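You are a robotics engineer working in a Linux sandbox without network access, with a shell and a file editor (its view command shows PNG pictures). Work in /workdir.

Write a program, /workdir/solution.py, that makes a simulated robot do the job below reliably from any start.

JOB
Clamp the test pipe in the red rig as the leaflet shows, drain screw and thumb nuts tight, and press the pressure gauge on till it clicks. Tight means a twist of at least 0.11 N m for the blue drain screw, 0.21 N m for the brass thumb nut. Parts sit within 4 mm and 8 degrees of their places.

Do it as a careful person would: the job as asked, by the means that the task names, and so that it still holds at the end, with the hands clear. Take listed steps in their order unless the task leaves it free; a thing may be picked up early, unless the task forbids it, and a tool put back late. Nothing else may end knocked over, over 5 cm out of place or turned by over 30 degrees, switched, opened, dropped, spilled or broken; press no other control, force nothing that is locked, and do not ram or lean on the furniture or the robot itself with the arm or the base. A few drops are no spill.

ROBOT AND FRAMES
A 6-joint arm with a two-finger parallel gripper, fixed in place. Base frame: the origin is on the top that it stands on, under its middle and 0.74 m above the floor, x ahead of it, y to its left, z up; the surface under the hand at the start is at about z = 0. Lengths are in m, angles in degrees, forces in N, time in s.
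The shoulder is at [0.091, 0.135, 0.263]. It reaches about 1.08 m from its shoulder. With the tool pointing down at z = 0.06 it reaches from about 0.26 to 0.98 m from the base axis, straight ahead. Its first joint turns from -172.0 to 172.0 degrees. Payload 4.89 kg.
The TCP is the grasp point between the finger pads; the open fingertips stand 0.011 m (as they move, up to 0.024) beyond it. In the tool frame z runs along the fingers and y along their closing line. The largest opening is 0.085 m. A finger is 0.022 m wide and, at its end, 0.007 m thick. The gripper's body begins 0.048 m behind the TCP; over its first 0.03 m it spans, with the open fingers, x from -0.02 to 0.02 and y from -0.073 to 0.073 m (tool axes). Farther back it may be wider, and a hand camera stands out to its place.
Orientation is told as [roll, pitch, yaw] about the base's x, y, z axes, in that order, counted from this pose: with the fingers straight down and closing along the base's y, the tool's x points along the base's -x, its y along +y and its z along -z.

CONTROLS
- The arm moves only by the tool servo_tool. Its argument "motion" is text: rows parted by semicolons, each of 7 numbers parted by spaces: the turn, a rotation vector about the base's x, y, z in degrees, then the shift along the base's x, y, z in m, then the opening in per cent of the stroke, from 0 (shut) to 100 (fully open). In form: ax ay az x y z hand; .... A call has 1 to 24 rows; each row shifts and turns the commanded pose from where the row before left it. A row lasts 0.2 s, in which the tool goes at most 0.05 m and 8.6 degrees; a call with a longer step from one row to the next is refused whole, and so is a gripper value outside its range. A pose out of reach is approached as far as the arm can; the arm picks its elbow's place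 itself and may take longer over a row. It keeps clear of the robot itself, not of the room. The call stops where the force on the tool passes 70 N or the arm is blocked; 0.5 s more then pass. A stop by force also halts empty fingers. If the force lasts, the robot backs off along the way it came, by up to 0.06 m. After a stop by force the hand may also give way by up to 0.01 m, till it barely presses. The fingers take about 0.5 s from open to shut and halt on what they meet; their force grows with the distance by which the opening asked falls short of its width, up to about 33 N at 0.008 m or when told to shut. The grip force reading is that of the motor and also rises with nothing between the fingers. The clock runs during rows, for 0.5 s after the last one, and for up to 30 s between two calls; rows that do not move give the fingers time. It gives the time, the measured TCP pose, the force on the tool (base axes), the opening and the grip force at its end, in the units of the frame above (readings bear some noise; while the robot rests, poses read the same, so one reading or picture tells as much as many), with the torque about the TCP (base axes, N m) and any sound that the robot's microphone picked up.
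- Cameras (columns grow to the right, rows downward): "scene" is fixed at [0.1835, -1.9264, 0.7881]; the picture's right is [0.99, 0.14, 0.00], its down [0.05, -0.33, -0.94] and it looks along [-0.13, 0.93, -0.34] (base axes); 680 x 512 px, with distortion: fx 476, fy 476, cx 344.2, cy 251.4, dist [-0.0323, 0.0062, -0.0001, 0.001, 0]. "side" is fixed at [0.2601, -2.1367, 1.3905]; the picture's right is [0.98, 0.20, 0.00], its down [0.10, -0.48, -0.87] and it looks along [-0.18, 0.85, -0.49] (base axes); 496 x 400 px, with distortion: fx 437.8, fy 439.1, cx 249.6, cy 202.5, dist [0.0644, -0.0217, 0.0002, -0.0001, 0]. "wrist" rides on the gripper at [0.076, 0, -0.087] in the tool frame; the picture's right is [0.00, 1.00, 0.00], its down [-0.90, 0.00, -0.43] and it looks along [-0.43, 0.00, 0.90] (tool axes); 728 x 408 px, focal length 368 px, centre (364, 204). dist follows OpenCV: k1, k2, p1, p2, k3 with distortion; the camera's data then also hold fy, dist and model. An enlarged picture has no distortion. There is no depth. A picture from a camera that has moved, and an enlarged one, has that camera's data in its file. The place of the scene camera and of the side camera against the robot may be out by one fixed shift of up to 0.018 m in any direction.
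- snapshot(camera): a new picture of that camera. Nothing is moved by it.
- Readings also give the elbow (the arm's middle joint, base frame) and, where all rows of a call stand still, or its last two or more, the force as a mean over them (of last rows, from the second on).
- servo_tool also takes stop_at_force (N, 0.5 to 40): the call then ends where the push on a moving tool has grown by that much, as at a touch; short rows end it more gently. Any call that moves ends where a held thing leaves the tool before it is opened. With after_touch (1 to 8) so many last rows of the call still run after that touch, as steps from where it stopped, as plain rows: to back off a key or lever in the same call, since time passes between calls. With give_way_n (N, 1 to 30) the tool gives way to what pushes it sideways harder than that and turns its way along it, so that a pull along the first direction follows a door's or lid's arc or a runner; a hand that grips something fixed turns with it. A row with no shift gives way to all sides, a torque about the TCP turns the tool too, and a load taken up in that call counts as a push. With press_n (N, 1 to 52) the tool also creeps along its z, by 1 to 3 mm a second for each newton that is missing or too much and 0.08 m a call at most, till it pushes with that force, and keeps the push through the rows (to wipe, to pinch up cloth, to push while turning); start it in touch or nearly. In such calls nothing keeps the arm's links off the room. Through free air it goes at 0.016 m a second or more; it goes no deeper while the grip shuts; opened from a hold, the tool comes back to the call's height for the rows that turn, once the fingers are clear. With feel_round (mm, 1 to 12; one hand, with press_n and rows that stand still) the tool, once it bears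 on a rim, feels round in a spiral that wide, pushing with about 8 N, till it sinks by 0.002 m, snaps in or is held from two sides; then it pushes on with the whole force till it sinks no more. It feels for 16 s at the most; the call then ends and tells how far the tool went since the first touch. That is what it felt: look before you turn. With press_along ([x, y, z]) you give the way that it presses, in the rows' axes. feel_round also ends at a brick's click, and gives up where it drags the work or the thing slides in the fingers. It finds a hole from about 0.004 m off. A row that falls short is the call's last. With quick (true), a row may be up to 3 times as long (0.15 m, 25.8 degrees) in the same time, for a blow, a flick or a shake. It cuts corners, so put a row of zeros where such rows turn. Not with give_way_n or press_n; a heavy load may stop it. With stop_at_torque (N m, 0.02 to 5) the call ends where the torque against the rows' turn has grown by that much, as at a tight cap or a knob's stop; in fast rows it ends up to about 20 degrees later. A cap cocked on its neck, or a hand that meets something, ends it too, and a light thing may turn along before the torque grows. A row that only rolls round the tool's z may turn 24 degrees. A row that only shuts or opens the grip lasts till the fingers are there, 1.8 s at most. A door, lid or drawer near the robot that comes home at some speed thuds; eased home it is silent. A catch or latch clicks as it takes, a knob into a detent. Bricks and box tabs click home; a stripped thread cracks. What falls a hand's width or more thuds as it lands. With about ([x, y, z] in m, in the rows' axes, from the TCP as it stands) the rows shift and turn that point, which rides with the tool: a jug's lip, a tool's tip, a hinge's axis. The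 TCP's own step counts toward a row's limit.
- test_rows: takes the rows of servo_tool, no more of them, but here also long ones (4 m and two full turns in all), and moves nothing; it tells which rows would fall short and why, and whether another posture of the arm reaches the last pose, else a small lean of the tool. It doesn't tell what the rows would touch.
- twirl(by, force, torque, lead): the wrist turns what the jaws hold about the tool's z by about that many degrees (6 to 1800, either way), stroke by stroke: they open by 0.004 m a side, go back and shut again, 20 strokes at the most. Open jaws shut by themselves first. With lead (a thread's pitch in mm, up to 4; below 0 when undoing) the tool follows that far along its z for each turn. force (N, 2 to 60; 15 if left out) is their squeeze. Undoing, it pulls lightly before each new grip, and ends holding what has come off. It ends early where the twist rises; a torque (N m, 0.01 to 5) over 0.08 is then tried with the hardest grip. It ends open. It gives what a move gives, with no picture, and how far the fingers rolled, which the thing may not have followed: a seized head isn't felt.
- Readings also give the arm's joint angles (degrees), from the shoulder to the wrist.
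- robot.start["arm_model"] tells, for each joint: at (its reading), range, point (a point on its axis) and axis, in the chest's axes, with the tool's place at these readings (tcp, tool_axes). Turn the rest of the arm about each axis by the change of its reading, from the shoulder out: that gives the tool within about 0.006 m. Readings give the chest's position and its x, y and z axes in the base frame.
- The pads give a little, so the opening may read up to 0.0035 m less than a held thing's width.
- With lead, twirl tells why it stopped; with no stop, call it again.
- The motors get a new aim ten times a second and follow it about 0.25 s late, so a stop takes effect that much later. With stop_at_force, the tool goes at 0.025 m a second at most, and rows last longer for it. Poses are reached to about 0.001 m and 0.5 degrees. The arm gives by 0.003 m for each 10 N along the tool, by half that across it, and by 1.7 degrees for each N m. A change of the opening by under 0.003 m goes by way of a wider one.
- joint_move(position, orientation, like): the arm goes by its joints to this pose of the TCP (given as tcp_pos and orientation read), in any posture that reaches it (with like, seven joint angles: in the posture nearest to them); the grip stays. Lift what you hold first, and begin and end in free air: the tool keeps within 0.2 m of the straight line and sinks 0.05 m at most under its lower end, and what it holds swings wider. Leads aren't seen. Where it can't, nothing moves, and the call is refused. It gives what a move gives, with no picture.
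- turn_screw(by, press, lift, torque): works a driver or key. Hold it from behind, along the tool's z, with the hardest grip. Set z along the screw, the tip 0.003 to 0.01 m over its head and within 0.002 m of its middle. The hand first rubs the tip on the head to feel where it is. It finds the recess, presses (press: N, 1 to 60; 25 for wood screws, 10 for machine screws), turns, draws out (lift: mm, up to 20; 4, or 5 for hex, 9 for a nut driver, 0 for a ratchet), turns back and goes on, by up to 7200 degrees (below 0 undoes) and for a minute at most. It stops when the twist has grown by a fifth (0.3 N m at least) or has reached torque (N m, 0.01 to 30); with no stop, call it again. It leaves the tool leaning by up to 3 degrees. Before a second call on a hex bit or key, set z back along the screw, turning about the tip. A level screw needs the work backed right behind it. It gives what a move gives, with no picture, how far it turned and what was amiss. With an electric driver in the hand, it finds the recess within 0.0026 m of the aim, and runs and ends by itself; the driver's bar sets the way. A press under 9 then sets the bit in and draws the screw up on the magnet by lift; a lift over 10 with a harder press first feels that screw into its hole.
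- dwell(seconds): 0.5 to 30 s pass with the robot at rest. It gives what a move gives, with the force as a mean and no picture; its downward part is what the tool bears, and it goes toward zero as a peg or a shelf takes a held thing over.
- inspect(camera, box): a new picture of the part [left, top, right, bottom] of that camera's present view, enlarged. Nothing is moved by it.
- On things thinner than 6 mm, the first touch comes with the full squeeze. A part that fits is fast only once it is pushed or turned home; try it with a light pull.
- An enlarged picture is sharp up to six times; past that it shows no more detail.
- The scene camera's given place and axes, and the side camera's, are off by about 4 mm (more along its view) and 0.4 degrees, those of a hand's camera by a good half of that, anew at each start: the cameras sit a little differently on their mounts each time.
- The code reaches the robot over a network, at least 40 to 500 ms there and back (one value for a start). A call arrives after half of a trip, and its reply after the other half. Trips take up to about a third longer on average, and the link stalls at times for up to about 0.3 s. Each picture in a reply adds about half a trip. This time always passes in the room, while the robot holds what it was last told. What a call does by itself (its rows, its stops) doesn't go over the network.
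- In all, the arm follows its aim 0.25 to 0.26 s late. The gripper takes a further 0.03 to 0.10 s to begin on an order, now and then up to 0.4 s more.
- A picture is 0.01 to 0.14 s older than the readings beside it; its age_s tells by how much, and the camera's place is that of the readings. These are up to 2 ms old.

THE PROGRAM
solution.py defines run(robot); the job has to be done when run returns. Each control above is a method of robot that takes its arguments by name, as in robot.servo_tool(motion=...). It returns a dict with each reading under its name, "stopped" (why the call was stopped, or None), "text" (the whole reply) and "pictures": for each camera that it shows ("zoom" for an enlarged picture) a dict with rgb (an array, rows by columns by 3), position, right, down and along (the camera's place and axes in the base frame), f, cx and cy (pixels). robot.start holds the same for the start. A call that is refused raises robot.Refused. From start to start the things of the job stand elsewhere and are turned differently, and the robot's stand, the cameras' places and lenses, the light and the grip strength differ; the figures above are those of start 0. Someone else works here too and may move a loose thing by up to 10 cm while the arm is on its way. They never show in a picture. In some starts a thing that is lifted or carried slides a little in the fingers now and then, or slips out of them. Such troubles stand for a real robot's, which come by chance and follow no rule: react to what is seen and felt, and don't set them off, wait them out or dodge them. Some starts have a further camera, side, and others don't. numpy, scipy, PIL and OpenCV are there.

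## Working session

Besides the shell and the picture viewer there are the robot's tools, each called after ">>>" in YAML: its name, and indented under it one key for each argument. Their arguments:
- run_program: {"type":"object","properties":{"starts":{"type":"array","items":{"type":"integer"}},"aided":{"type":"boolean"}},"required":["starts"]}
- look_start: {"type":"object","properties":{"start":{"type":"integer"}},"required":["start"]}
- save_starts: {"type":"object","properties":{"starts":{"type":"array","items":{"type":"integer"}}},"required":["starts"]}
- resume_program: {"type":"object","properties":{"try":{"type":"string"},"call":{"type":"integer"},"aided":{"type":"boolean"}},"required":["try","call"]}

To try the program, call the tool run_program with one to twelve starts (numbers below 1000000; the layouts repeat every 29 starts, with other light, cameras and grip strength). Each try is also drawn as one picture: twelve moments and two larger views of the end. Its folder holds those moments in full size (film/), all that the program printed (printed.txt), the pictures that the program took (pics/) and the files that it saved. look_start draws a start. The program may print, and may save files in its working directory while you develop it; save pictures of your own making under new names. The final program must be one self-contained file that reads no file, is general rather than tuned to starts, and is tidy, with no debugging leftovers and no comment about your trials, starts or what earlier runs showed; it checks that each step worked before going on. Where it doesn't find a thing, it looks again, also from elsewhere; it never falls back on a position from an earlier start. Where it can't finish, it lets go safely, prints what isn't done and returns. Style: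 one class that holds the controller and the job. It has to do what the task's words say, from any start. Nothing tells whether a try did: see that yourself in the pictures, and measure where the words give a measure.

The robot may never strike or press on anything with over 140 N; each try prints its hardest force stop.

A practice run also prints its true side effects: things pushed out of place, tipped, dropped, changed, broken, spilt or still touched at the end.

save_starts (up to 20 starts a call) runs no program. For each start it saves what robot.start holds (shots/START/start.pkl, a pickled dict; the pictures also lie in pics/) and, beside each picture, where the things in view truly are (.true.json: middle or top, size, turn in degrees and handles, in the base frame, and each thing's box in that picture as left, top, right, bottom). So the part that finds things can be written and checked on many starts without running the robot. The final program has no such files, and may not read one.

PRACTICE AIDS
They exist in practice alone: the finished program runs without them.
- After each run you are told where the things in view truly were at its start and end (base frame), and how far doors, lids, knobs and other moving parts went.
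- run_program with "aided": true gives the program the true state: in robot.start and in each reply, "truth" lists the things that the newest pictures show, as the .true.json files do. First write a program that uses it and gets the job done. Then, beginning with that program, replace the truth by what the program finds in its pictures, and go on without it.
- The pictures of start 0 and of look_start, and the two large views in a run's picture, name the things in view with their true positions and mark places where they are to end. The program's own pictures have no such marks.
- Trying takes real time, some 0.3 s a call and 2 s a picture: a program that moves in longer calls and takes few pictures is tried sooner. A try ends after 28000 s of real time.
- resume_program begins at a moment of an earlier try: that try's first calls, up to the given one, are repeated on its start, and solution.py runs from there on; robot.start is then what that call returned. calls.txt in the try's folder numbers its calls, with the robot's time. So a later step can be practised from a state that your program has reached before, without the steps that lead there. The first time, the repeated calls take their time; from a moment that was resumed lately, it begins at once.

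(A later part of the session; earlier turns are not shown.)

```bash
cd /workdir && cat > dev/show.sh <<'E'
#!/bin/sh
sed -e "s/joints allow a turn about the tool's z of: \[[^]]*\]//" -e "s/: the force on the tool changed.*/ FORCE/" -e "s/: the torque grew.*/ TORQUE/" -e "s/'press_along': \[0, 0, -1\]//" -e "s/ score=[0-9.]* faced=[A-Za-z]*//" -e "s/[',]//g" -e "s/  */ /g" -e "s/kind=//" -e "s/pose=//g" "$1"
E
chmod +x dev/show.sh; dev/show.sh runs/019_start0/log.txt | tail -n +151 | grep -v -e dwell -e '^\.*twist' -e '^\.*choose_hold' | cut -c1-230 | head -150
```

```text
..=> twist 0.173 cpu12
 #104 t204 servo2 (417.4 -458.8 61.2) o [-0.2 -0.1 80.2] j -145.7 F [0.1 0.1 -2.7] T [-0.01 0.02 0.44] w24.8 g32 
..=> twist 0.335 cpu12
 #108 t210 servo1 (417.4 -458.8 61.6) o [-0.2 -0.1 79.3] j -144.9 F [0.06 0.04 -0.43] T [0.0 0.0 0.04] w38.4 g0 
 #109 t211 servo2 (418.2 -458.7 131.8) o [-0.3 0.0 79.3] j -144.8 F [0.0 0.0 0.1] T [0.02 0.03 -0.04] w38.4 g0 
 #110 t212 servo1 (418.2 -458.9 131.5) o [-0.3 0.0 79.3] j -144.8 F [-0.19 0.11 -0.09] T [-0.01 -0.02 -0.02] w85.1 g0 
.sits {screw} (417.3 -458.9 19.0)y-65 t0.0
 #111 look 11 sits
.=> sits (417.0 -458.6 19.0)y-65 t0.0 seen 1.00 TRUE [((417.0 -460.0 19.5) 163.0 0)] cpu12
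fit_part {seal}
.fetch seal [36]
..=> choose_hold {(0.0 0.0 32.0)y-60 t0.0 lean=0 offset=0 cost=0.012 direct=True} cpu13
 #112 t218 servo17 (482.3 -84.9 125.5) o [0.3 0.0 120.2] j -149.5 F [0.0 -0.1 0.6] T [-0.02 0.01 -0.02] w85.1 g0 
..confirm {seal (481.4 -84.9 -0.4)y-0 t0.0}
 #113 look 12 confirm
..=> confirm True {seal (481.4 -84.4 -0.7)y-2 t0.0} TRUE [((482.0 -85.0 0.0) 178.0 0)] cpu13
..=> choose_hold {(0.0 0.0 32.0)y-60 t0.0 lean=0 offset=0 cost=0.005 direct=True} cpu14
..pick_up {seal (481.4 -84.4 -0.7)y-2 t0.0} {(0.0 0.0 32.0)y-60 t0.0 lean=0 offset=0 cost=0.005 direct=True}
 #114 t220 servo1 (481.3 -84.2 125.4) o [-0.2 0.2 118.2] j -147.7 F [0.3 0.0 0.9] T [0.01 -0.03 -0.01] w55.1 g0 
 #115 t225 servo19 {stop_at_force: 5} (479.2 -84.4 30.3) o [-0.2 0.2 118.2] j -147.9 F [0.2 0.2 0.0] T [-0.01 0.02 0.0] w55.1 g0 
 #116 t226 servo1 (479.6 -84.3 30.6) o [0.1 0.1 118.2] j -147.7 F [0.08 0.43 2.08] T [0.0 -0.03 -0.04] w40.8 g33 
 #117 t227 servo3 {stop_at_force: 15} (479.1 -84.4 42.9) u11.6 o [0.2 0.1 118.2] j -147.7 F [-0.5 -0.2 -0.3] T [-0.03 0.03 0.0] w40.8 g33 
..=> pick_up True cpu14
.feed {seal} (466.7 -409.4 16.0)y155 t0.0
 #118 t233 servo24 (500.7 -271.8 211.3) u180.0 o [0.0 -0.3 -3.3] j -43.4 F [-0.5 0.3 0.9] T [0.0 0.0 0.01] w40.8 g33 
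 #119 t237 servo17 (465.7 -410.3 70.8) u39.5 o [0.0 0.1 -85.2] j 26.4 F [0.1 0.3 -0.4] T [-0.02 -0.02 0.01] w40.8 g33 
..measure_hold
 #120 look 13 measure_hold
..=> measure_hold None in tool (0.7 0.2 32.7) tilt 0.5 seen 0.93 base (465.8 -409.5 38.1)y155 t0.4 TRUE [((466.0 -409.0 40.0) -25.0 0)] cpu15
 #121 t239 servo1 (467.0 -409.4 58.7) u26.0 o [-0.1 0.6 -85.2] j 26.5 F [-0.6 0.4 0.6] T [-0.03 -0.02 0.0] w40.8 g33 
 #122 t240 servo1 (466.8 -410.6 57.7) u25.0 o [0.0 0.6 -84.7] j 25.9 F [-0.5 0.4 0.1] T [-0.03 0.01 -0.02] w40.8 g33 
 #123 t242 servo6 {stop_at_force: 8} (467.9 -411.2 49.6) u16.9 o [0.0 0.6 -84.7] j 25.9 F [-0.8 -0.6 1.3] T [0.0 -0.03 -0.04] w40.8 g33 
.let_go
 #124 t243 servo1 (467.8 -411.1 48.1) o [0.0 0.1 -84.7] j 26.0 F [-0.01 -0.04 0.35] T [0.02 -0.02 0.01] w55.1 g0 
 #125 t244 servo2 (466.7 -410.9 118.2) o [0.2 0.4 -84.7] j 25.9 F [-0.2 -0.5 -1.0] T [-0.02 -0.02 -0.01] w55.1 g0 
 #126 t245 servo1 (467.0 -410.7 118.8) o [0.1 0.4 -84.7] j 25.9 F [0.13 0.13 0.01] T [0.0 0.03 -0.01] w85.3 g0 
.sits {seal} (466.7 -409.4 16.0)y155 t0.0
 #127 look 14 sits
.=> sits (467.6 -409.7 16.2)y155 t0.2 seen 0.86 TRUE [((467.0 -410.0 17.0) -25.0 3)] cpu15
fit_part {pipe}
.fetch pipe [36]
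..=> choose_hold {(0.0 0.0 69.3)y80 t0.0 lean=0 offset=0 cost=0.010 direct=True} cpu16
 #128 t250 servo11 (278.5 -362.8 138.9) o [-0.1 0.0 -99.5] j 22.1 F [0.4 -0.4 -0.6] T [-0.06 0.0 -0.03] w85.3 g0 
..confirm {pipe (277.4 -361.6 -1.0)y1 t0.0}
 #129 look 15 confirm
..=> confirm True {pipe (278.1 -361.8 -0.1)y-3 t0.0} TRUE [((278.0 -362.0 0.0) 131.0 0)] cpu16
..=> choose_hold {(0.0 0.0 69.3)y80 t0.0 lean=0 offset=0 cost=0.008 direct=True} cpu17
..pick_up {pipe (278.1 -361.8 -0.1)y-3 t0.0} {(0.0 0.0 69.3)y80 t0.0 lean=0 offset=0 cost=0.008 direct=True}
 #130 t252 servo1 (278.3 -362.0 138.8) o [-0.1 -0.1 -102.5] j 25.2 F [0.3 0.1 -0.2] T [0.02 0.0 -0.01] w62.4 g0 
 #131 t256 servo14 {stop_at_force: 5} (277.6 -361.7 67.7) o [0.2 0.1 -102.9] j 25.3 F [0.7 0.2 0.9] T [0.04 -0.03 0.01] w62.4 g0 
 #132 t258 servo1 (277.5 -361.5 67.7) o [0.2 0.1 -102.9] j 25.3 F [-0.2 0.08 0.33] T [0.02 -0.02 -0.01] w47.7 g33 
 #133 t259 servo3 {stop_at_force: 15} (276.9 -362.3 79.7) u11.9 o [0.2 0.1 -102.9] j 25.2 F [0.0 0.2 -3.4] T [0.0 -0.04 -0.01] w47.7 g33 
..=> pick_up True cpu17
.feed {pipe} (467.6 -409.7 24.0)y45 t0.0
 #134 t264 servo19 (469.3 -408.6 123.5) u55.7 o [0.3 -0.1 -55.0] j -3.5 F [1.1 -0.2 -2.3] T [-0.01 0.02 0.03] w47.7 g32 
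..measure_hold
 #135 look 16 measure_hold
..=> measure_hold None in tool (0.1 0.4 67.5) tilt -0.0 seen 0.97 base (469.9 -408.2 56.0)y45 t0.3 TRUE [((470.0 -409.0 56.0) 179.0 0)] cpu17
 #136 t265 servo1 (466.8 -409.3 109.1) u41.6 o [0.3 -0.1 -55.0] j -3.7 F [0.1 0.5 -3.4] T [0.0 0.0 -0.03] w47.7 g33 
 #137 t266 servo1 (466.4 -410.7 107.2) u39.7 o [0.5 0.4 -54.5] j -4.4 F [0.2 0.5 -2.8] T [-0.02 -0.03 0.0] w47.7 g33 
 #138 t267 servo1 (466.4 -410.8 107.5) u40.0 o [0.7 -0.3 -55.0] j -4.0 F [0.0 1.2 -3.6] T [-0.01 -0.01 -0.01] w47.7 g32 
 #139 t268 servo1 (466.4 -410.8 107.4) u39.9 o [0.7 -0.3 -55.0] j -4.0 F [0.5 -0.9 -2.9] T [0.0 0.01 0.01] w47.7 g32 
 #140 t271 servo9 {stop_at_force: 8} (466.6 -410.3 91.8) u24.3 o [0.6 0.1 -55.0] j -3.9 F [0.3 1.5 -2.2] T [0.02 -0.02 0.01] w47.7 g33 stopped in row 9 FORCE
.let_go
 #141 t272 servo1 (466.6 -410.3 91.9) o [0.6 0.1 -55.0] j -3.9 F [-0.51 0.32 -0.51] T [-0.03 -0.03 0.03] w63.2 g0 
 #142 t273 servo2 (466.3 -409.6 160.5) o [0.6 0.1 -55.0] j -3.9 F [0.1 -0.5 -0.3] T [-0.02 -0.01 -0.02] w63.2 g0 
 #143 t274 servo1 (466.4 -409.7 160.4) o [0.6 0.2 -55.0] j -3.9 F [0.03 0.05 -0.1] T [-0.03 0.02 0.02] w85.2 g0 
.sits {pipe} (467.6 -409.7 24.0)y45 t0.0
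 #144 look 17 sits
.=> sits (467.2 -409.6 24.0)y45 t0.2 seen 0.97 TRUE [((467.0 -410.0 24.0) 179.0 0)] cpu17
fit_part {plug}
.fetch plug [36]
..=> choose_hold {(0.0 0.0 46.4)y120 t0.0 lean=0 offset=0 cost=0.012 direct=True} cpu17
 #145 t278 servo9 (397.3 -289.4 126.3) o [-0.1 0.1 -59.2] j 1.1 F [0.1 -0.1 0.2] T [0.01 -0.01 0.0] w85.2 g0 
..confirm {plug (397.9 -290.1 -1.2)y1 t0.0}
 #146 look 18 confirm
..=> confirm True {plug (398.8 -291.1 -0.2)y-0 t0.0} TRUE [((398.0 -292.0 0.0) -21.0 0)] cpu18
..=> choose_hold {(0.0 0.0 46.4)y120 t0.0 lean=0 offset=0 cost=0.002 direct=True} cpu18
..pick_up {plug (398.8 -291.1 -0.2)y-0 t0.0} {(0.0 0.0 46.4)y120 t0.0 lean=0 offset=0 cost=0.002 direct=True}
 #147 t280 servo1 (398.8 -292.0 126.5) o [-0.1 0.0 -60.1] j 1.9 F [0.1 -1.1 0.6] T [-0.01 0.01 -0.01] w32.1 g0 
 #148 t285 servo17 {stop_at_force: 5} (399.9 -291.0 47.4) o [-0.1 0.0 -60.1] j 2.1 F [-0.5 0.2 0.2] T [0.02 0.02 0.02] w32.1 g0 
 #149 t286 servo1 (399.9 -290.9 47.6) o [-0.1 0.0 -60.1] j 2.1 F [0.06 0.14 0.31] T [0.0 -0.02 0.02] w18.1 g33 
 #150 t287 servo3 {stop_at_force: 15} (399.4 -291.6 59.1) u11.3 o [-0.1 0.0 -60.1] j 2.1 F [0.2 0.0 -1.0] T [0.0 0.03 -0.04] w18.1 g33 
..=> pick_up True cpu18
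.feed {plug} (467.2 -409.6 92.0)y5 t0.0
 #151 t291 servo13 (468.6 -409.5 171.6) u123.8 o [0.2 0.0 -55.0] j -3.6 F [0.0 0.4 -0.8] T [0.02 0.01 0.0] w18.1 g33 
..measure_hold
 #152 look 19 measure_hold
..=> measure_hold None in tool (-0.4 0.2 49.5) tilt 0.4 seen 1.00 base (469.2 -409.6 122.1)y5 t0.4 TRUE [((468.0 -409.0 124.0) -16.0 0)] cpu18
 #153 t292 servo1 (465.1 -409.1 156.7) u107.2 o [0.2 0.2 -54.9] j -3.9 F [0.5 -0.1 -1.8] T [0.02 0.01 0.01] w18.1 g33 
 #154 t293 servo1 (466.7 -410.2 157.8) u108.3 o [0.5 0.7 -54.9] j -3.9 F [0.0 0.1 -0.7] T [0.01 -0.01 0.02] w18.1 g33 
 #155 t294 servo1 (466.8 -410.4 157.9) u108.4 o [0.2 0.2 -54.9] j -3.8 F [-0.5 0.0 -0.8] T [-0.04 -0.01 0.0] w18.1 g32 
 #156 t295 servo1 (467.5 -409.3 157.2) u107.7 o [0.2 0.2 -54.9] j -3.7 F [0.4 -0.4 -1.2] T [0.01 -0.03 -0.04] w18.1 g33 
 #157 t298 servo9 {stop_at_force: 8} (466.9 -410.6 140.0) u90.5 o [0.4 0.6 -54.9] j -3.9 F [0.9 0.1 0.5] T [-0.05 -0.01 -0.03] w18.1 g33 
.let_go
 #158 t299 servo1 (466.9 -410.6 140.0) o [0.4 0.6 -54.9] j -3.9 F [0.16 0.0 0.02] T [0.01 -0.02 0.02] w31.5 g0 
 #159 t300 servo2 (466.5 -410.0 211.0) o [0.4 0.5 -54.9] j -3.9 F [0.9 0.2 -0.5] T [0.01 0.01 0.04] w32.3 g0 
 #160 t301 servo1 (466.4 -411.1 211.1) o [0.4 0.6 -54.9] j -4.0 F [-0.07 -0.03 0.24] T [0.03 0.02 -0.03] w85.4 g0 
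.sits {plug} (467.2 -409.6 92.0)y5 t0.0
 #161 look 20 sits
.=> sits (467.7 -410.1 89.8)y5 t0.6 seen 0.91 TRUE [((467.0 -410.0 92.0) -16.0 0)] cpu19
fit_part {bar}
.fetch bar [2]
..=> choose_hold {(0.0 0.0 24.6)y-0 t0.0 lean=0 offset=0 cost=0.073 direct=True} cpu19
 #162 t305 servo13 (634.7 -386.9 124.1) o [4.3 3.3 -12.5] j -33.3 F [-0.4 -0.2 -0.5] T [-0.02 0.07 -0.04] w85.4 g0 
..confirm {bar (636.2 -385.5 3.4)y168 t5.4}
 #163 look 21 confirm
..=> confirm True {bar (634.9 -385.9 5.6)y168 t5.0} TRUE [((635.0 -387.0 7.0) 168.0 5)] cpu19
..=> choose_hold {(0.0 0.0 24.6)y-0 t0.0 lean=0 offset=0 cost=0.000 direct=True} cpu19
..pick_up {bar (634.9 -385.9 5.6)y168 t5.0} {(0.0 0.0 24.6)y-0 t0.0 lean=0 offset=0 cost=0.000 direct=True}
 #164 t308 servo1 (637.7 -388.3 123.3) o [3.0 3.8 -12.1] j -33.0 F [0.2 0.7 -1.1] T [-0.03 0.02 0.07] w54.4 g0 
 #165 t312 servo19 {stop_at_force: 5} (637.1 -387.7 31.0) o [3.3 4.0 -11.7] j -33.4 F [-1.2 0.9 0.5] T [-0.01 0.0 -0.02] w54.4 g0 
 #166 t314 servo1 (637.8 -387.8 31.3) o [3.2 3.9 -11.7] j -33.4 F [-0.19 0.27 0.36] T [0.05 0.08 -0.02] w40.2 g32 
 #167 t315 servo3 {stop_at_force: 15} (637.4 -387.4 42.8) u17.1 o [3.3 4.0 -11.7] j -33.4 F [-0.1 -0.3 -1.0] T [-0.02 0.0 0.03] w40.2 g33 
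..=> pick_up True cpu19
.feed {bar} (466.7 -409.4 112.0)y135 t0.0
 #168 t318 servo12 (468.2 -409.7 195.5) u169.6 o [0.0 0.0 -44.8] j -13.7 F [-0.41 -0.42 -1.82] T [0.01 -0.01 -0.02] w40.2 g32 
..measure_hold
 #169 look 22 measure_hold
..=> measure_hold None in tool (0.8 1.0 25.2) tilt -0.3 seen 1.00 base (468.3 -408.4 170.3)y135 t0.5 TRUE [((468.0 -409.0 171.0) 135.0 1)] cpu19
 #170 t320 servo1 (465.0 -410.9 179.6) u154.4 o [0.5 -0.4 -44.7] j -14.4 F [0.0 -0.2 -1.4] T [-0.01 0.0 -0.03] w40.2 g33 
 #171 t321 servo1 (467.0 -410.8 179.8) u154.6 o [0.4 -0.4 -45.2] j -13.6 F [-0.4 0.6 -1.7] T [-0.01 0.0 -0.02] w40.2 g33 
 #172 t322 servo1 (466.3 -410.9 178.7) u153.5 o [0.4 -0.4 -45.2] j -13.7 F [-0.1 -1.2 -1.3] T [-0.01 0.01 0.0] w40.2 g33 
 #173 t327 servo22 {stop_at_force: 8} (466.9 -411.3 138.5) u113.3 o [0.5 -0.5 -44.7] j -14.2 F [-0.2 0.5 0.9] T [-0.06 -0.03 0.04] w40.2 g32 
.let_go
 #174 t328 servo1 (466.9 -411.4 137.5) o [0.5 -0.5 -44.7] j -14.2 F [0.34 -0.03 0.09] T [0.02 0.02 -0.01] w54.8 g0 
 #175 t329 servo2 (465.8 -410.1 207.4) o [0.5 -0.6 -44.7] j -14.2 F [-0.1 -0.6 -0.2] T [-0.02 0.01 0.0] w54.8 g0 
 #176 t330 servo1 (466.0 -410.2 207.3) o [0.5 -0.5 -44.7] j -14.2 F [-0.03 0.1 0.12] T [0.01 -0.03 0.0] w85.2 g0 
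.sits {bar} (466.7 -409.4 112.0)y135 t0.0
 #177 look 23 sits
.=> sits (466.9 -410.0 112.0)y135 t0.0 seen 0.99 TRUE [((466.0 -411.0 112.0) 135.0 0)] cpu19
fit_part {washer}
.fetch washer [36]
..=> choose_hold {(0.0 0.0 25.8)y150 t0.0 lean=0 offset=0 cost=0.005 direct=True} cpu20
 #178 t335 servo11 (486.6 -250.4 125.0) o [0.0 0.3 -30.2] j -15.9 F [-0.7 -0.7 0.3] T [0.05 0.04 0.01] w85.2 g0 
..confirm {washer (485.0 -250.3 0.1)y-0 t0.0}
 #179 look 24 confirm
..=> confirm True {washer (485.5 -249.4 -0.1)y2 t0.0} TRUE [((485.0 -250.0 0.0) -61.0 0) ((502.0 -174.0 0.0) -147.0 0)] cpu20
..=> choose_hold {(0.0 0.0 25.8)y150 t0.0 lean=0 offset=0 cost=0.004 direct=True} cpu21
..pick_up {washer (485.5 -249.4 -0.1)y2 t0.0} {(0.0 0.0 25.8)y150 t0.0 lean=0 offset=0 cost=0.004 direct=True}
 #180 t337 servo1 (484.5 -249.8 124.9) o [-0.4 0.0 -28.3] j -17.7 F [-0.6 -0.3 0.3] T [-0.02 -0.01 0.0] w35.2 g0 
 #181 t342 servo20 {stop_at_force: 5} (484.4 -250.3 25.3) o [0.3 0.0 -28.8] j -17.6 F [0.6 -0.3 -0.1] T [-0.03 0.0 -0.01] w35.2 g0 
 #182 t343 servo1 (484.4 -250.3 25.5) o [0.3 -0.1 -28.8] j -17.7 F [0.0 -0.03 0.25] T [0.01 0.01 0.01] w21.9 g32 
 #183 t345 servo3 {stop_at_force: 15} (484.1 -250.3 36.8) u11.2 o [0.3 0.0 -28.8] j -17.7 F [1.1 -0.2 -1.0] T [-0.01 -0.03 0.02] w21.9 g33 
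..=> pick_up True cpu21
.feed {washer} (425.7 -368.4 124.0)y-25 t0.0
 #184 t348 servo11 (424.6 -367.5 196.0) u170.4 o [-0.1 -0.2 -54.8] j -5.4 F [-0.12 -0.56 -0.19] T [0.01 0.02 0.02] w21.9 g33 
..measure_hold
 #185 look 25 measure_hold
..=> measure_hold None in tool (-0.7 0.1 26.1) tilt -0.4 seen 0.67 base (425.1 -368.1 169.9)y-25 t0.3 TRUE [((425.0 -368.0 170.0) -87.0 0)] cpu21
```

```bash
cd /workdir && dev/show.sh runs/019_start0/log.txt | tail -n +151 | grep -v -e dwell -e '^\.*twist' -e '^\.*choose_hold' -e '^\.*pick_up' -e '^\.*confirm' -e look| cut -c1-400 | tail -n +124 | awk 'NR<75 || /stopped|=>|!!|press/' | head -150
```

```text
..measure_hold
..=> measure_hold None in tool (-0.7 0.1 26.1) tilt -0.4 seen 0.67 base (425.1 -368.1 169.9)y-25 t0.3 TRUE [((425.0 -368.0 170.0) -87.0 0)] cpu21
 #186 t349 servo1 (425.5 -367.5 178.9) u152.8 o [-0.1 -0.2 -54.8] j -5.3 F [0.0 0.3 -0.6] T [-0.01 -0.02 0.0] w21.9 g33 
 #187 t350 servo1 (425.5 -367.4 180.1) u154.0 o [0.4 -0.4 -54.8] j -5.6 F [0.1 0.2 0.0] T [0.0 0.03 -0.04] w21.9 g32 
 #188 t351 servo1 (424.4 -368.3 181.1) u155.0 o [0.2 -0.8 -55.3] j -5.1 F [-0.5 0.9 0.2] T [-0.01 -0.03 -0.01] w21.9 g33 
 #189 t352 servo1 (425.7 -368.2 179.7) u153.6 o [-0.1 -0.2 -54.8] j -5.4 F [-0.1 0.5 -0.7] T [0.01 0.0 0.01] w21.9 g32 
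 #190 t356 servo16 {stop_at_force: 4} (425.9 -367.9 149.9) u123.8 o [-0.1 -0.2 -54.8] j -5.3 F [-0.5 -1.6 -0.5] T [-0.01 0.03 0.01] w21.9 g33 
.let_go
 #191 t357 servo1 (425.9 -367.8 149.9) o [-0.3 -0.6 -54.8] j -5.2 F [-0.06 -0.04 -0.02] T [0.01 0.01 -0.02] w35.6 g0 
 #192 t358 servo2 (425.7 -367.0 219.4) o [0.0 -0.5 -54.8] j -5.3 F [-0.1 -0.4 0.1] T [0.01 -0.02 0.0] w35.6 g0 
 #193 t360 servo1 (425.8 -367.0 219.5) o [-0.1 -0.4 -54.8] j -5.3 F [-0.04 0.15 0.04] T [-0.01 0.02 0.01] w84.8 g0 
.sits {washer} (425.7 -368.4 124.0)y-25 t0.0
.=> sits (426.8 -368.0 123.8)y-25 t0.1 seen 0.92 TRUE [((426.0 -369.0 124.0) -87.0 0)] cpu22
fit_part {washer}
.fetch washer [36]
..=> choose_hold {(0.0 0.0 25.8)y170 t0.0 lean=0 offset=0 cost=0.057 direct=True} cpu22
 #195 t364 servo13 (501.9 -172.8 125.2) o [0.1 0.1 -9.7] j -28.1 F [-0.6 -0.6 -0.2] T [0.01 -0.04 -0.01] w84.8 g0 
..=> confirm True {washer (502.1 -172.6 -0.3)y-2 t0.0} TRUE [((426.0 -369.0 124.0) -87.0 0) ((502.0 -174.0 0.0) -147.0 0)] cpu23
..=> choose_hold {(0.0 0.0 25.8)y170 t0.0 lean=0 offset=0 cost=0.005 direct=True} cpu23
 #197 t367 servo1 (501.7 -172.8 125.3) o [0.1 0.0 -11.9] j -25.9 F [0.2 0.3 0.5] T [-0.03 -0.01 0.03] w34.7 g0 
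 #198 t372 servo20 {stop_at_force: 5} (501.3 -174.2 26.1) o [0.1 0.0 -11.4] j -26.6 F [0.1 -1.0 -0.4] T [0.01 0.0 -0.01] w34.7 g0 
 #199 t373 servo1 (501.3 -174.3 26.1) o [0.1 0.0 -11.4] j -26.6 F [-0.21 -0.01 0.18] T [-0.01 -0.01 0.05] w21.2 g33 
 #200 t374 servo3 {stop_at_force: 15} (501.3 -174.5 37.5) u11.1 o [0.1 0.0 -11.4] j -26.6 F [0.7 0.6 -0.6] T [0.01 0.0 -0.01] w21.2 g33 
..=> pick_up True cpu23
.feed {washer} (507.8 -450.3 124.0)y-45 t0.0
 #201 t378 servo15 (507.2 -451.5 196.6) u170.2 o [-0.2 -0.2 -54.8] j -2.5 F [-0.02 -0.3 0.12] T [-0.01 0.01 -0.01] w21.2 g33 
..measure_hold
..=> measure_hold None in tool (0.7 0.1 26.7) tilt -1.1 seen 0.65 base (506.9 -451.0 169.9)y-45 t0.9 TRUE [((426.0 -369.0 124.0) -87.0 0) ((507.0 -452.0 169.0) 170.0 0)] cpu23
 #203 t380 servo1 (508.2 -449.7 178.9) u152.2 o [0.2 -1.1 -54.8] j -2.5 F [-0.6 -0.5 -0.3] T [0.02 0.01 0.01] w21.2 g33 
 #204 t381 servo1 (507.9 -449.9 181.2) u154.5 o [0.2 -1.1 -54.8] j -2.6 F [-0.1 -0.1 -1.0] T [0.0 0.05 0.0] w21.2 g33 
 #205 t382 servo1 (507.9 -451.0 180.7) u154.0 o [0.2 -1.1 -55.3] j -2.1 F [-0.7 -0.3 -0.9] T [0.02 -0.01 0.0] w21.2 g32 
 #206 t383 servo1 (508.0 -451.1 180.7) u154.0 o [-0.1 -1.0 -54.8] j -2.5 F [0.2 0.4 -0.4] T [-0.04 0.02 0.01] w21.2 g33 
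 #207 t387 servo16 {stop_at_force: 4} (507.0 -450.1 151.5) u124.8 o [-0.1 -1.0 -54.8] j -2.5 F [-0.7 -1.2 1.3] T [0.01 0.04 0.02] w21.2 g33 
.let_go
 #208 t388 servo1 (507.0 -449.9 151.0) o [-0.3 -1.2 -55.2] j -2.1 F [-0.18 -0.06 0.17] T [0.01 -0.02 0.01] w35.2 g0 
 #209 t389 servo2 (507.9 -450.2 221.7) o [-0.3 -1.3 -55.1] j -2.1 F [0.0 -0.1 -0.4] T [-0.03 0.01 0.01] w35.2 g0 
 #210 t390 servo1 (507.9 -450.4 221.4) o [-0.3 -1.2 -55.1] j -2.1 F [0.18 -0.06 -0.17] T [-0.03 -0.01 0.01] w85.1 g0 
.sits {washer} (507.8 -450.3 124.0)y-45 t0.0
.=> sits (507.9 -450.1 123.5)y-45 t0.0 seen 0.92 TRUE [((426.0 -369.0 124.0) -87.0 0) ((507.0 -451.0 124.0) 170.0 0)] cpu24
fit_part {nut}
.fetch nut [36]
..=> choose_hold {(0.0 0.0 27.7)y140 t0.0 lean=0 offset=0 cost=0.045 direct=True} cpu24
 #212 t394 servo9 (526.2 -559.9 124.6) o [0.0 0.1 -40.4] j -20.4 F [0.7 0.3 0.3] T [-0.02 0.0 -0.01] w85.1 g0 
..=> confirm True {nut (529.9 -560.7 -0.1)y-1 t0.0} TRUE [((768.0 -567.0 0.0) -175.0 0) ((529.0 -561.0 0.0) -74.0 0)] cpu25
..=> choose_hold {(0.0 0.0 27.7)y140 t0.0 lean=0 offset=0 cost=0.002 direct=True} cpu25
 #214 t397 servo1 (531.3 -561.3 124.8) o [0.0 0.1 -40.7] j -19.8 F [-0.3 -0.1 -0.8] T [-0.01 0.0 -0.01] w43.9 g0 
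 #215 t402 servo20 {stop_at_force: 5} (530.7 -561.5 27.1) o [0.0 0.1 -40.7] j -19.8 F [0.7 0.1 0.1] T [-0.01 -0.01 0.01] w43.9 g0 
 #216 t403 servo1 (530.7 -561.5 27.1) o [0.0 0.0 -40.7] j -19.8 F [0.32 0.08 0.03] T [0.01 -0.01 -0.01] w30.0 g32 
 #217 t404 servo3 {stop_at_force: 15} (530.6 -561.1 39.0) u11.8 o [0.0 0.0 -40.7] j -19.8 F [0.6 0.2 -1.2] T [-0.04 0.0 0.02] w30.0 g33 
..=> pick_up True cpu25
.turning_range {nut}
.=> turning_range (-165 165) cpu25
.feed {nut} (425.7 -368.4 132.0)y145 t0.0
 #218 t410 servo24 (442.4 -392.4 197.8) u170.6 o [0.0 0.0 85.2] j -145.1 F [-0.8 0.8 -1.1] T [0.01 -0.02 0.03] w30.0 g33 
 #219 t412 servo5 (425.0 -367.7 196.5) u169.3 o [0.3 0.0 104.7] j -164.8 F [-0.24 0.3 -0.45] T [-0.06 -0.01 -0.01] w30.0 g32 
..measure_hold
..=> measure_hold None in tool (-1.0 0.0 27.2) tilt -1.0 seen 0.96 base (424.6 -366.8 169.3)y145 t1.0 TRUE [((768.0 -567.0 0.0) -175.0 0) ((425.0 -369.0 170.0) 68.0 2)] cpu26
 #221 t413 servo1 (425.6 -369.3 181.4) u154.2 o [-0.2 -0.9 105.6] j -166.1 F [0.2 0.5 -1.1] T [-0.01 -0.01 0.03] w30.0 g33 
 #222 t414 servo1 (425.5 -370.5 181.2) u154.0 o [-0.2 -0.9 105.1] j -165.6 F [0.1 0.8 -1.5] T [-0.02 -0.03 0.0] w30.0 g32 
 #223 t415 servo1 (426.6 -370.3 181.1) u153.9 o [-0.2 -0.9 105.1] j -165.5 F [-0.5 0.1 -0.3] T [-0.01 0.01 -0.01] w30.0 g33 
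 #224 t416 servo1 (426.5 -369.0 181.0) u153.8 o [0.3 -1.0 105.1] j -165.2 F [-1.3 0.3 0.2] T [-0.07 -0.01 -0.02] w30.0 g33 
 #225 t418 servo8 {stop_at_force: 8} (425.6 -368.8 165.9) u138.7 o [0.0 -1.3 104.8] j -165.2 F [0.6 0.3 0.8] T [-0.02 -0.02 0.01] w29.7 g33 stopped in row 8 FORCE
.start_thread -165 165
 #226 t424 servo23 {press_n: 4 } (425.4 -368.4 164.2) u137.0 o [0.0 -1.8 -56.1] j -4.2 F [6.4 -3.2 3.0] T [-0.12 -0.19 0.03] w29.3 g33 
.tighten {nut} -165 165
 #227 t427 servo8 (423.7 -366.7 162.1) o [-0.6 2.1 105.0] j -165.3 F [-0.3 0.7 0.7] T [-0.04 -0.03 -0.03] w40.0 g0 
 #228 t428 servo1 (425.7 -368.8 159.1) o [0.0 0.3 104.4] j -164.5 F [-0.1 0.2 0.0] T [0.03 0.01 -0.02] w40.0 g0 
 #229 t429 servo1 (425.6 -368.7 159.4) o [0.0 0.3 104.4] j -164.5 F [-0.05 0.02 -0.02] T [0.0 -0.03 0.0] w29.6 g6 
 #230 t433 servo15 {stop_at_torque: 0.1} (425.9 -368.7 158.2) o [0.3 0.3 133.9] j 166.0 F [3.4 -2.6 -0.7] T [-0.01 -0.04 0.02] w28.8 g5 
 #231 t437 servo16 (424.8 -368.7 157.3) o [-0.2 0.1 105.8] j -166.2 F [-0.7 0.6 -0.4] T [0.0 -0.02 0.0] w40.5 g0 
 #232 t438 servo1 (426.2 -368.0 160.2) o [0.4 0.1 104.5] j -164.4 F [0.1 -0.7 -0.2] T [-0.01 0.0 0.01] w40.5 g0 
 #233 t440 servo1 (425.8 -368.4 160.2) o [0.4 0.0 104.5] j -164.5 F [-2.7 -0.36 0.5] T [-0.01 0.01 0.0] w28.8 g7 
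 #234 t444 servo15 {stop_at_torque: 0.1} (426.0 -368.9 158.6) o [0.4 -0.2 134.4] j 165.6 F [-3.1 -3.5 0.6] T [-0.03 -0.02 0.02] w28.8 g6 
 #235 t448 servo16 (426.8 -368.6 159.1) o [0.1 0.1 105.2] j -165.2 F [0.2 -0.1 0.7] T [0.02 -0.01 -0.01] w40.3 g0 
 #262 t518 servo15 {stop_at_torque: 0.1} (425.4 -368.5 159.4) o [0.3 -0.2 -64.6] j 4.3 F [0.1 0.6 0.5] T [-0.03 0.06 0.01] w28.7 g6 stopped in row 9 TORQUE
..=> twist 0.070 cpu26
..=> twist 0.050 cpu26
 #283 t546 servo15 {stop_at_torque: 0.1} (426.9 -368.6 159.7) o [0.1 0.0 25.0] j -85.1 F [-0.2 0.3 0.7] T [-0.02 0.01 -0.03] w30.1 g8 stopped in row 5 TORQUE
..=> twist 0.060 cpu26
..=> twist 0.070 cpu26
..=> twist 0.077 cpu26
..=> twist 0.083 cpu26
..=> twist 0.085 cpu26
..=> twist 0.048 cpu26
 #320 t592 servo15 {stop_at_torque: 0.1} (425.7 -368.8 159.6) o [-0.1 0.1 75.6] j -135.8 F [-0.6 -0.1 0.4] T [-0.01 -0.06 -0.01] w29.1 g7 stopped in row 3 TORQUE
..=> twist 0.077 cpu26
..=> twist 0.083 cpu26
..=> twist 0.118 cpu26
..=> twist 0.110 cpu26
..=> twist 0.115 cpu26
..=> twist 0.290 cpu26
..=> twist 0.382 cpu26
.=> sits (424.8 -368.8 131.0)y145 t0.1 seen 0.98 TRUE [((768.0 -567.0 0.0) -175.0 0) ((426.0 -369.0 129.0) -166.0 0)] cpu26
..=> choose_hold {(0.0 0.0 27.7)y-80 t0.0 lean=0 offset=0 cost=0.085 direct=True} cpu27
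..!! fetch RuntimeError(there is no free way for the arm)
.!! fit_part RuntimeError(there is no free way for the arm)
..=> choose_hold {(0.0 0.0 27.7)y-80 t0.0 lean=0 offset=0 cost=0.085 direct=True} cpu27
..!! fetch RuntimeError(there is no free way for the arm)
.!! fit_part RuntimeError(there is no free way for the arm)
..=> choose_hold {(0.0 0.0 27.7)y-80 t0.0 lean=0 offset=0 cost=0.085 direct=True} cpu28
..!! fetch RuntimeError(there is no free way for the arm)
.!! fit_part RuntimeError(there is no free way for the arm)
```

```bash
cd /workdir && dev/show.sh runs/019_start0/log.txt | awk '/^ #2[5-9][0-9] |^ #3[0-9][0-9] /' | grep -v dwell | sed 's/{stop_at_torque: 0.1}//' | cut -c1-150 | tail -n +10
```

```text
 #259 t512 servo16 (425.6 -368.6 158.7) o [-0.2 0.1 105.4] j -165.7 F [0.7 0.4 -0.3] T [-0.02 0.01 0.0] w39.8 g0 
 #260 t513 servo1 (425.2 -368.8 159.7) o [-0.3 0.0 104.6] j -165.0 F [-0.1 0.0 -0.2] T [0.0 0.03 0.0] w39.8 g0 
 #261 t514 servo1 (425.5 -368.8 159.8) o [-0.4 0.1 104.6] j -165.0 F [1.16 0.16 0.25] T [0.0 -0.01 -0.01] w28.7 g6 
 #262 t518 servo15  (425.4 -368.5 159.4) o [0.3 -0.2 -64.6] j 4.3 F [0.1 0.6 0.5] T [-0.03 0.06 0.01] w28.7 g6 stopped in row 9 TORQUE
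 #263 t521 servo9 (425.6 -368.6 159.3) o [-0.4 -0.2 105.0] j -165.4 F [0.0 -0.3 0.7] T [0.02 0.03 0.02] w39.7 g0 
 #264 t522 servo1 (425.5 -368.7 159.4) o [0.2 0.3 104.3] j -164.4 F [-0.6 -0.1 0.0] T [-0.04 -0.01 0.02] w39.7 g0 
 #265 t523 servo1 (425.4 -367.5 159.5) o [0.2 0.2 104.3] j -164.4 F [0.08 -0.04 -0.02] T [0.03 0.04 -0.02] w30.0 g33 
 #266 t524 servo2 (425.5 -367.6 159.5) o [0.2 0.0 100.9] j -160.9 F [-0.2 4.1 1.3] T [-0.02 -0.02 0.04] w30.0 g33 
 #267 t526 servo2 (425.6 -367.6 159.5) o [0.1 -0.2 96.7] j -156.9 F [3.6 2.7 0.8] T [-0.03 0.02 0.07] w30.0 g33 
 #268 t527 servo2 (425.7 -367.6 159.4) o [0.1 -0.2 92.8] j -152.9 F [3.0 1.9 -0.7] T [0.04 0.02 0.09] w30.0 g33 
 #269 t528 servo2 (425.8 -367.6 159.4) o [0.1 -0.2 88.8] j -148.9 F [-0.8 2.8 0.2] T [0.05 -0.02 0.09] w30.0 g33 
 #270 t529 servo2 (425.9 -367.6 159.4) o [0.1 0.0 84.7] j -144.8 F [-0.4 3.3 0.1] T [0.0 -0.01 0.08] w30.0 g33 
 #271 t530 servo2 (426.1 -367.7 159.3) o [0.1 -0.1 80.9] j -141.0 F [3.4 0.0 0.4] T [0.01 0.03 0.12] w30.0 g33 
 #272 t531 servo2 (426.1 -367.8 159.3) o [0.1 -0.1 77.0] j -137.1 F [4.0 0.4 -0.1] T [-0.03 0.0 0.07] w30.0 g33 
 #276 t536 servo2 (426.2 -367.7 159.3) o [0.0 0.1 72.6] j -132.7 F [2.8 1.4 1.0] T [0.11 0.08 0.09] w30.0 g33 
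 #280 t542 servo3 (424.9 -368.1 159.5) o [0.3 0.2 105.0] j -165.1 F [-0.3 -0.2 -0.2] T [0.01 0.0 0.02] w40.0 g0 
 #281 t542 servo1 (425.9 -367.9 160.1) o [-0.1 -0.2 104.8] j -165.0 F [-0.1 -0.4 -0.9] T [0.01 -0.01 -0.03] w40.0 g0 
 #282 t544 servo1 (425.6 -368.1 160.0) o [0.0 -0.2 104.8] j -165.0 F [-1.02 -0.22 0.41] T [0.04 0.01 0.02] w29.8 g8 
 #283 t546 servo15  (426.9 -368.6 159.7) o [0.1 0.0 25.0] j -85.1 F [-0.2 0.3 0.7] T [-0.02 0.01 -0.03] w30.1 g8 stopped in row 5 TORQUE
 #284 t548 servo5 (425.6 -368.8 159.8) o [0.2 0.0 104.8] j -164.9 F [-0.5 0.5 0.0] T [0.06 0.03 0.01] w40.4 g0 
 #285 t549 servo1 (426.1 -368.7 159.6) o [-0.3 0.0 104.6] j -164.9 F [0.1 0.1 -0.4] T [0.0 0.01 0.06] w40.4 g0 
 #286 t550 servo1 (425.5 -369.0 159.8) o [-0.3 0.0 104.6] j -164.9 F [-1.68 -0.41 0.59] T [-0.02 0.01 -0.04] w29.1 g33 
 #287 t551 servo2 (425.5 -369.0 159.8) o [-0.1 0.1 101.2] j -161.4 F [-4.1 -3.0 -1.1] T [-0.03 -0.03 0.13] w29.1 g33 
 #288 t552 servo2 (425.6 -369.0 159.8) o [0.0 0.0 97.3] j -157.5 F [-2.7 -4.2 0.2] T [-0.06 0.03 0.08] w29.1 g33 
 #289 t553 servo2 (425.6 -369.0 159.8) o [0.1 0.1 93.1] j -153.3 F [-2.6 -0.4 0.2] T [-0.05 0.16 0.1] w28.9 g33 
 #290 t554 servo2 (425.6 -369.0 159.8) o [0.1 0.0 89.2] j -149.3 F [-4.1 -0.5 0.1] T [-0.01 0.19 0.13] w28.9 g33 
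 #291 t556 servo2 (425.5 -368.9 159.7) o [-0.1 0.2 85.1] j -145.2 F [-2.7 -3.1 -0.2] T [-0.04 0.19 0.08] w28.9 g33 
 #292 t557 servo2 (425.6 -368.9 159.7) o [0.0 0.0 81.1] j -141.3 F [-2.1 -4.0 -0.2] T [-0.11 -0.07 0.1] w28.9 g33 
 #293 t558 servo2 (425.6 -368.8 159.7) o [-0.1 0.1 77.1] j -137.3 F [-4.3 -0.5 0.0] T [-0.03 -0.06 0.11] w28.9 g32 
 #297 t563 servo2 (425.6 -368.8 159.7) o [-0.1 0.1 73.2] j -133.4 F [-3.7 -2.2 0.2] T [-0.04 -0.06 0.13] w28.9 g32 
 #301 t568 servo2 (425.6 -368.7 159.7) o [-0.2 0.2 69.1] j -129.2 F [-3.8 -4.3 0.5] T [-0.05 0.0 0.14] w28.9 g33 
 #305 t573 servo2 (425.6 -368.7 159.7) o [-0.2 0.1 64.9] j -125.1 F [-2.6 -4.1 0.2] T [-0.08 0.2 0.11] w28.9 g33 
 #309 t578 servo2 (425.7 -368.7 159.7) o [-0.2 0.0 61.2] j -121.4 F [-2.8 -3.1 0.4] T [-0.08 0.03 0.14] w29.0 g33 
 #313 t583 servo2 (425.7 -368.7 159.6) o [-0.1 0.1 57.3] j -117.5 F [-3.5 0.2 0.2] T [-0.02 0.01 0.09] w29.0 g33 
 #317 t588 servo4 (426.5 -367.8 159.1) o [-0.2 -0.2 104.7] j -164.9 F [-0.6 0.2 0.1] T [-0.01 0.05 0.0] w40.3 g0 
 #318 t589 servo1 (425.6 -368.8 160.0) o [-0.3 -0.2 104.5] j -164.8 F [-1.5 0.7 0.1] T [0.05 0.0 0.03] w40.3 g0 
 #319 t590 servo1 (425.6 -368.8 160.1) o [0.1 0.1 104.5] j -164.6 F [0.01 0.02 0.57] T [0.01 -0.01 0.0] w29.9 g10 
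 #320 t592 servo15  (425.7 -368.8 159.6) o [-0.1 0.1 75.6] j -135.8 F [-0.6 -0.1 0.4] T [-0.01 -0.06 -0.01] w29.1 g7 stopped in row 3 TORQUE
 #321 t593 servo3 (425.8 -368.7 160.0) o [0.0 0.0 105.0] j -165.2 F [0.5 0.0 -0.8] T [0.0 0.0 0.0] w39.3 g0 
 #322 t594 servo1 (425.8 -368.7 160.1) o [-0.1 0.0 104.8] j -165.0 F [-0.4 -1.3 -1.5] T [0.0 0.0 0.01] w39.3 g0 
 #323 t596 servo1 (425.6 -368.8 160.2) o [0.0 0.0 104.8] j -165.0 F [-0.66 -0.31 0.4] T [0.06 0.04 -0.01] w28.7 g33 
 #324 t597 servo2 (425.6 -368.7 160.1) o [0.0 0.2 100.8] j -160.9 F [-3.1 -3.4 2.7] T [0.01 -0.02 0.15] w28.7 g32 
 #325 t598 servo2 (425.6 -368.7 160.1) o [0.1 0.3 96.9] j -157.0 F [-0.6 0.7 3.5] T [0.05 0.01 0.15] w28.7 g33 
 #326 t599 servo2 (425.6 -368.7 160.1) o [0.1 0.3 93.0] j -153.1 F [-0.5 0.7 2.4] T [0.0 0.03 0.15] w28.7 g33 
 #327 t600 servo2 (425.7 -368.7 160.1) o [0.1 0.3 88.8] j -148.9 F [-0.8 0.0 0.6] T [-0.03 -0.03 0.14] w28.7 g33 
 #328 t601 servo2 (425.7 -368.7 160.1) o [0.0 0.3 85.0] j -145.1 F [0.2 -3.0 -0.3] T [0.02 -0.02 0.13] w28.7 g33 
 #329 t602 servo2 (425.7 -368.7 160.1) o [0.1 0.2 81.0] j -141.1 F [1.4 -3.9 0.3] T [0.02 0.02 0.13] w28.7 g32 
 #330 t604 servo2 (425.7 -368.6 160.1) o [0.0 0.3 76.7] j -136.7 F [0.4 -3.6 -0.2] T [0.01 0.01 0.12] w28.7 g33 
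 #334 t608 servo2 (425.7 -368.6 160.0) o [-0.1 0.3 72.8] j -132.9 F [-0.4 -0.5 0.5] T [0.05 0.03 0.18] w28.7 g33 
 #338 t613 servo2 (425.7 -368.6 160.0) o [-0.1 0.3 69.0] j -129.1 F [-0.4 0.5 1.1] T [0.02 0.04 0.19] w28.7 g33 
 #342 t618 servo2 (425.8 -368.6 160.0) o [-0.1 0.3 65.2] j -125.3 F [-0.9 0.1 0.5] T [-0.02 0.0 0.19] w29.0 g33 
 #346 t623 servo2 (425.8 -368.6 160.0) o [-0.1 0.3 61.0] j -121.1 F [-0.6 0.7 1.2] T [-0.01 0.04 0.2] w29.0 g33 
 #350 t628 servo2 (425.8 -368.7 160.0) o [-0.1 0.3 57.2] j -117.3 F [-1.1 0.0 4.1] T [0.09 0.01 0.34] w29.0 g33 
 #354 t633 servo2 (425.8 -368.7 159.8) o [-0.1 0.3 53.5] j -113.5 F [-0.9 0.0 2.7] T [-0.08 -0.02 0.42] w29.7 g33 
 #358 t638 servo1 (425.8 -368.6 158.9) o [-0.1 0.3 52.8] j -112.8 F [-0.01 -0.13 0.84] T [0.01 -0.01 -0.03] w43.7 g0 
 #359 t639 servo2 (425.7 -368.9 230.1) o [-0.2 0.1 52.8] j -113.0 F [0.5 -0.2 -1.1] T [-0.03 -0.04 0.0] w43.7 g0 
 #360 t640 servo1 (425.8 -369.0 229.7) o [-0.1 0.1 52.8] j -113.0 F [0.05 0.07 -0.2] T [-0.02 0.0 -0.05] w85.4 g0 
 #361 look 32 sits
 #362 t644 servo3 (424.9 -369.5 328.0) o [-0.2 0.1 52.8] j -113.1 F [-0.4 -0.6 -0.1] T [-0.01 -0.01 -0.02] w85.4 g0 
```

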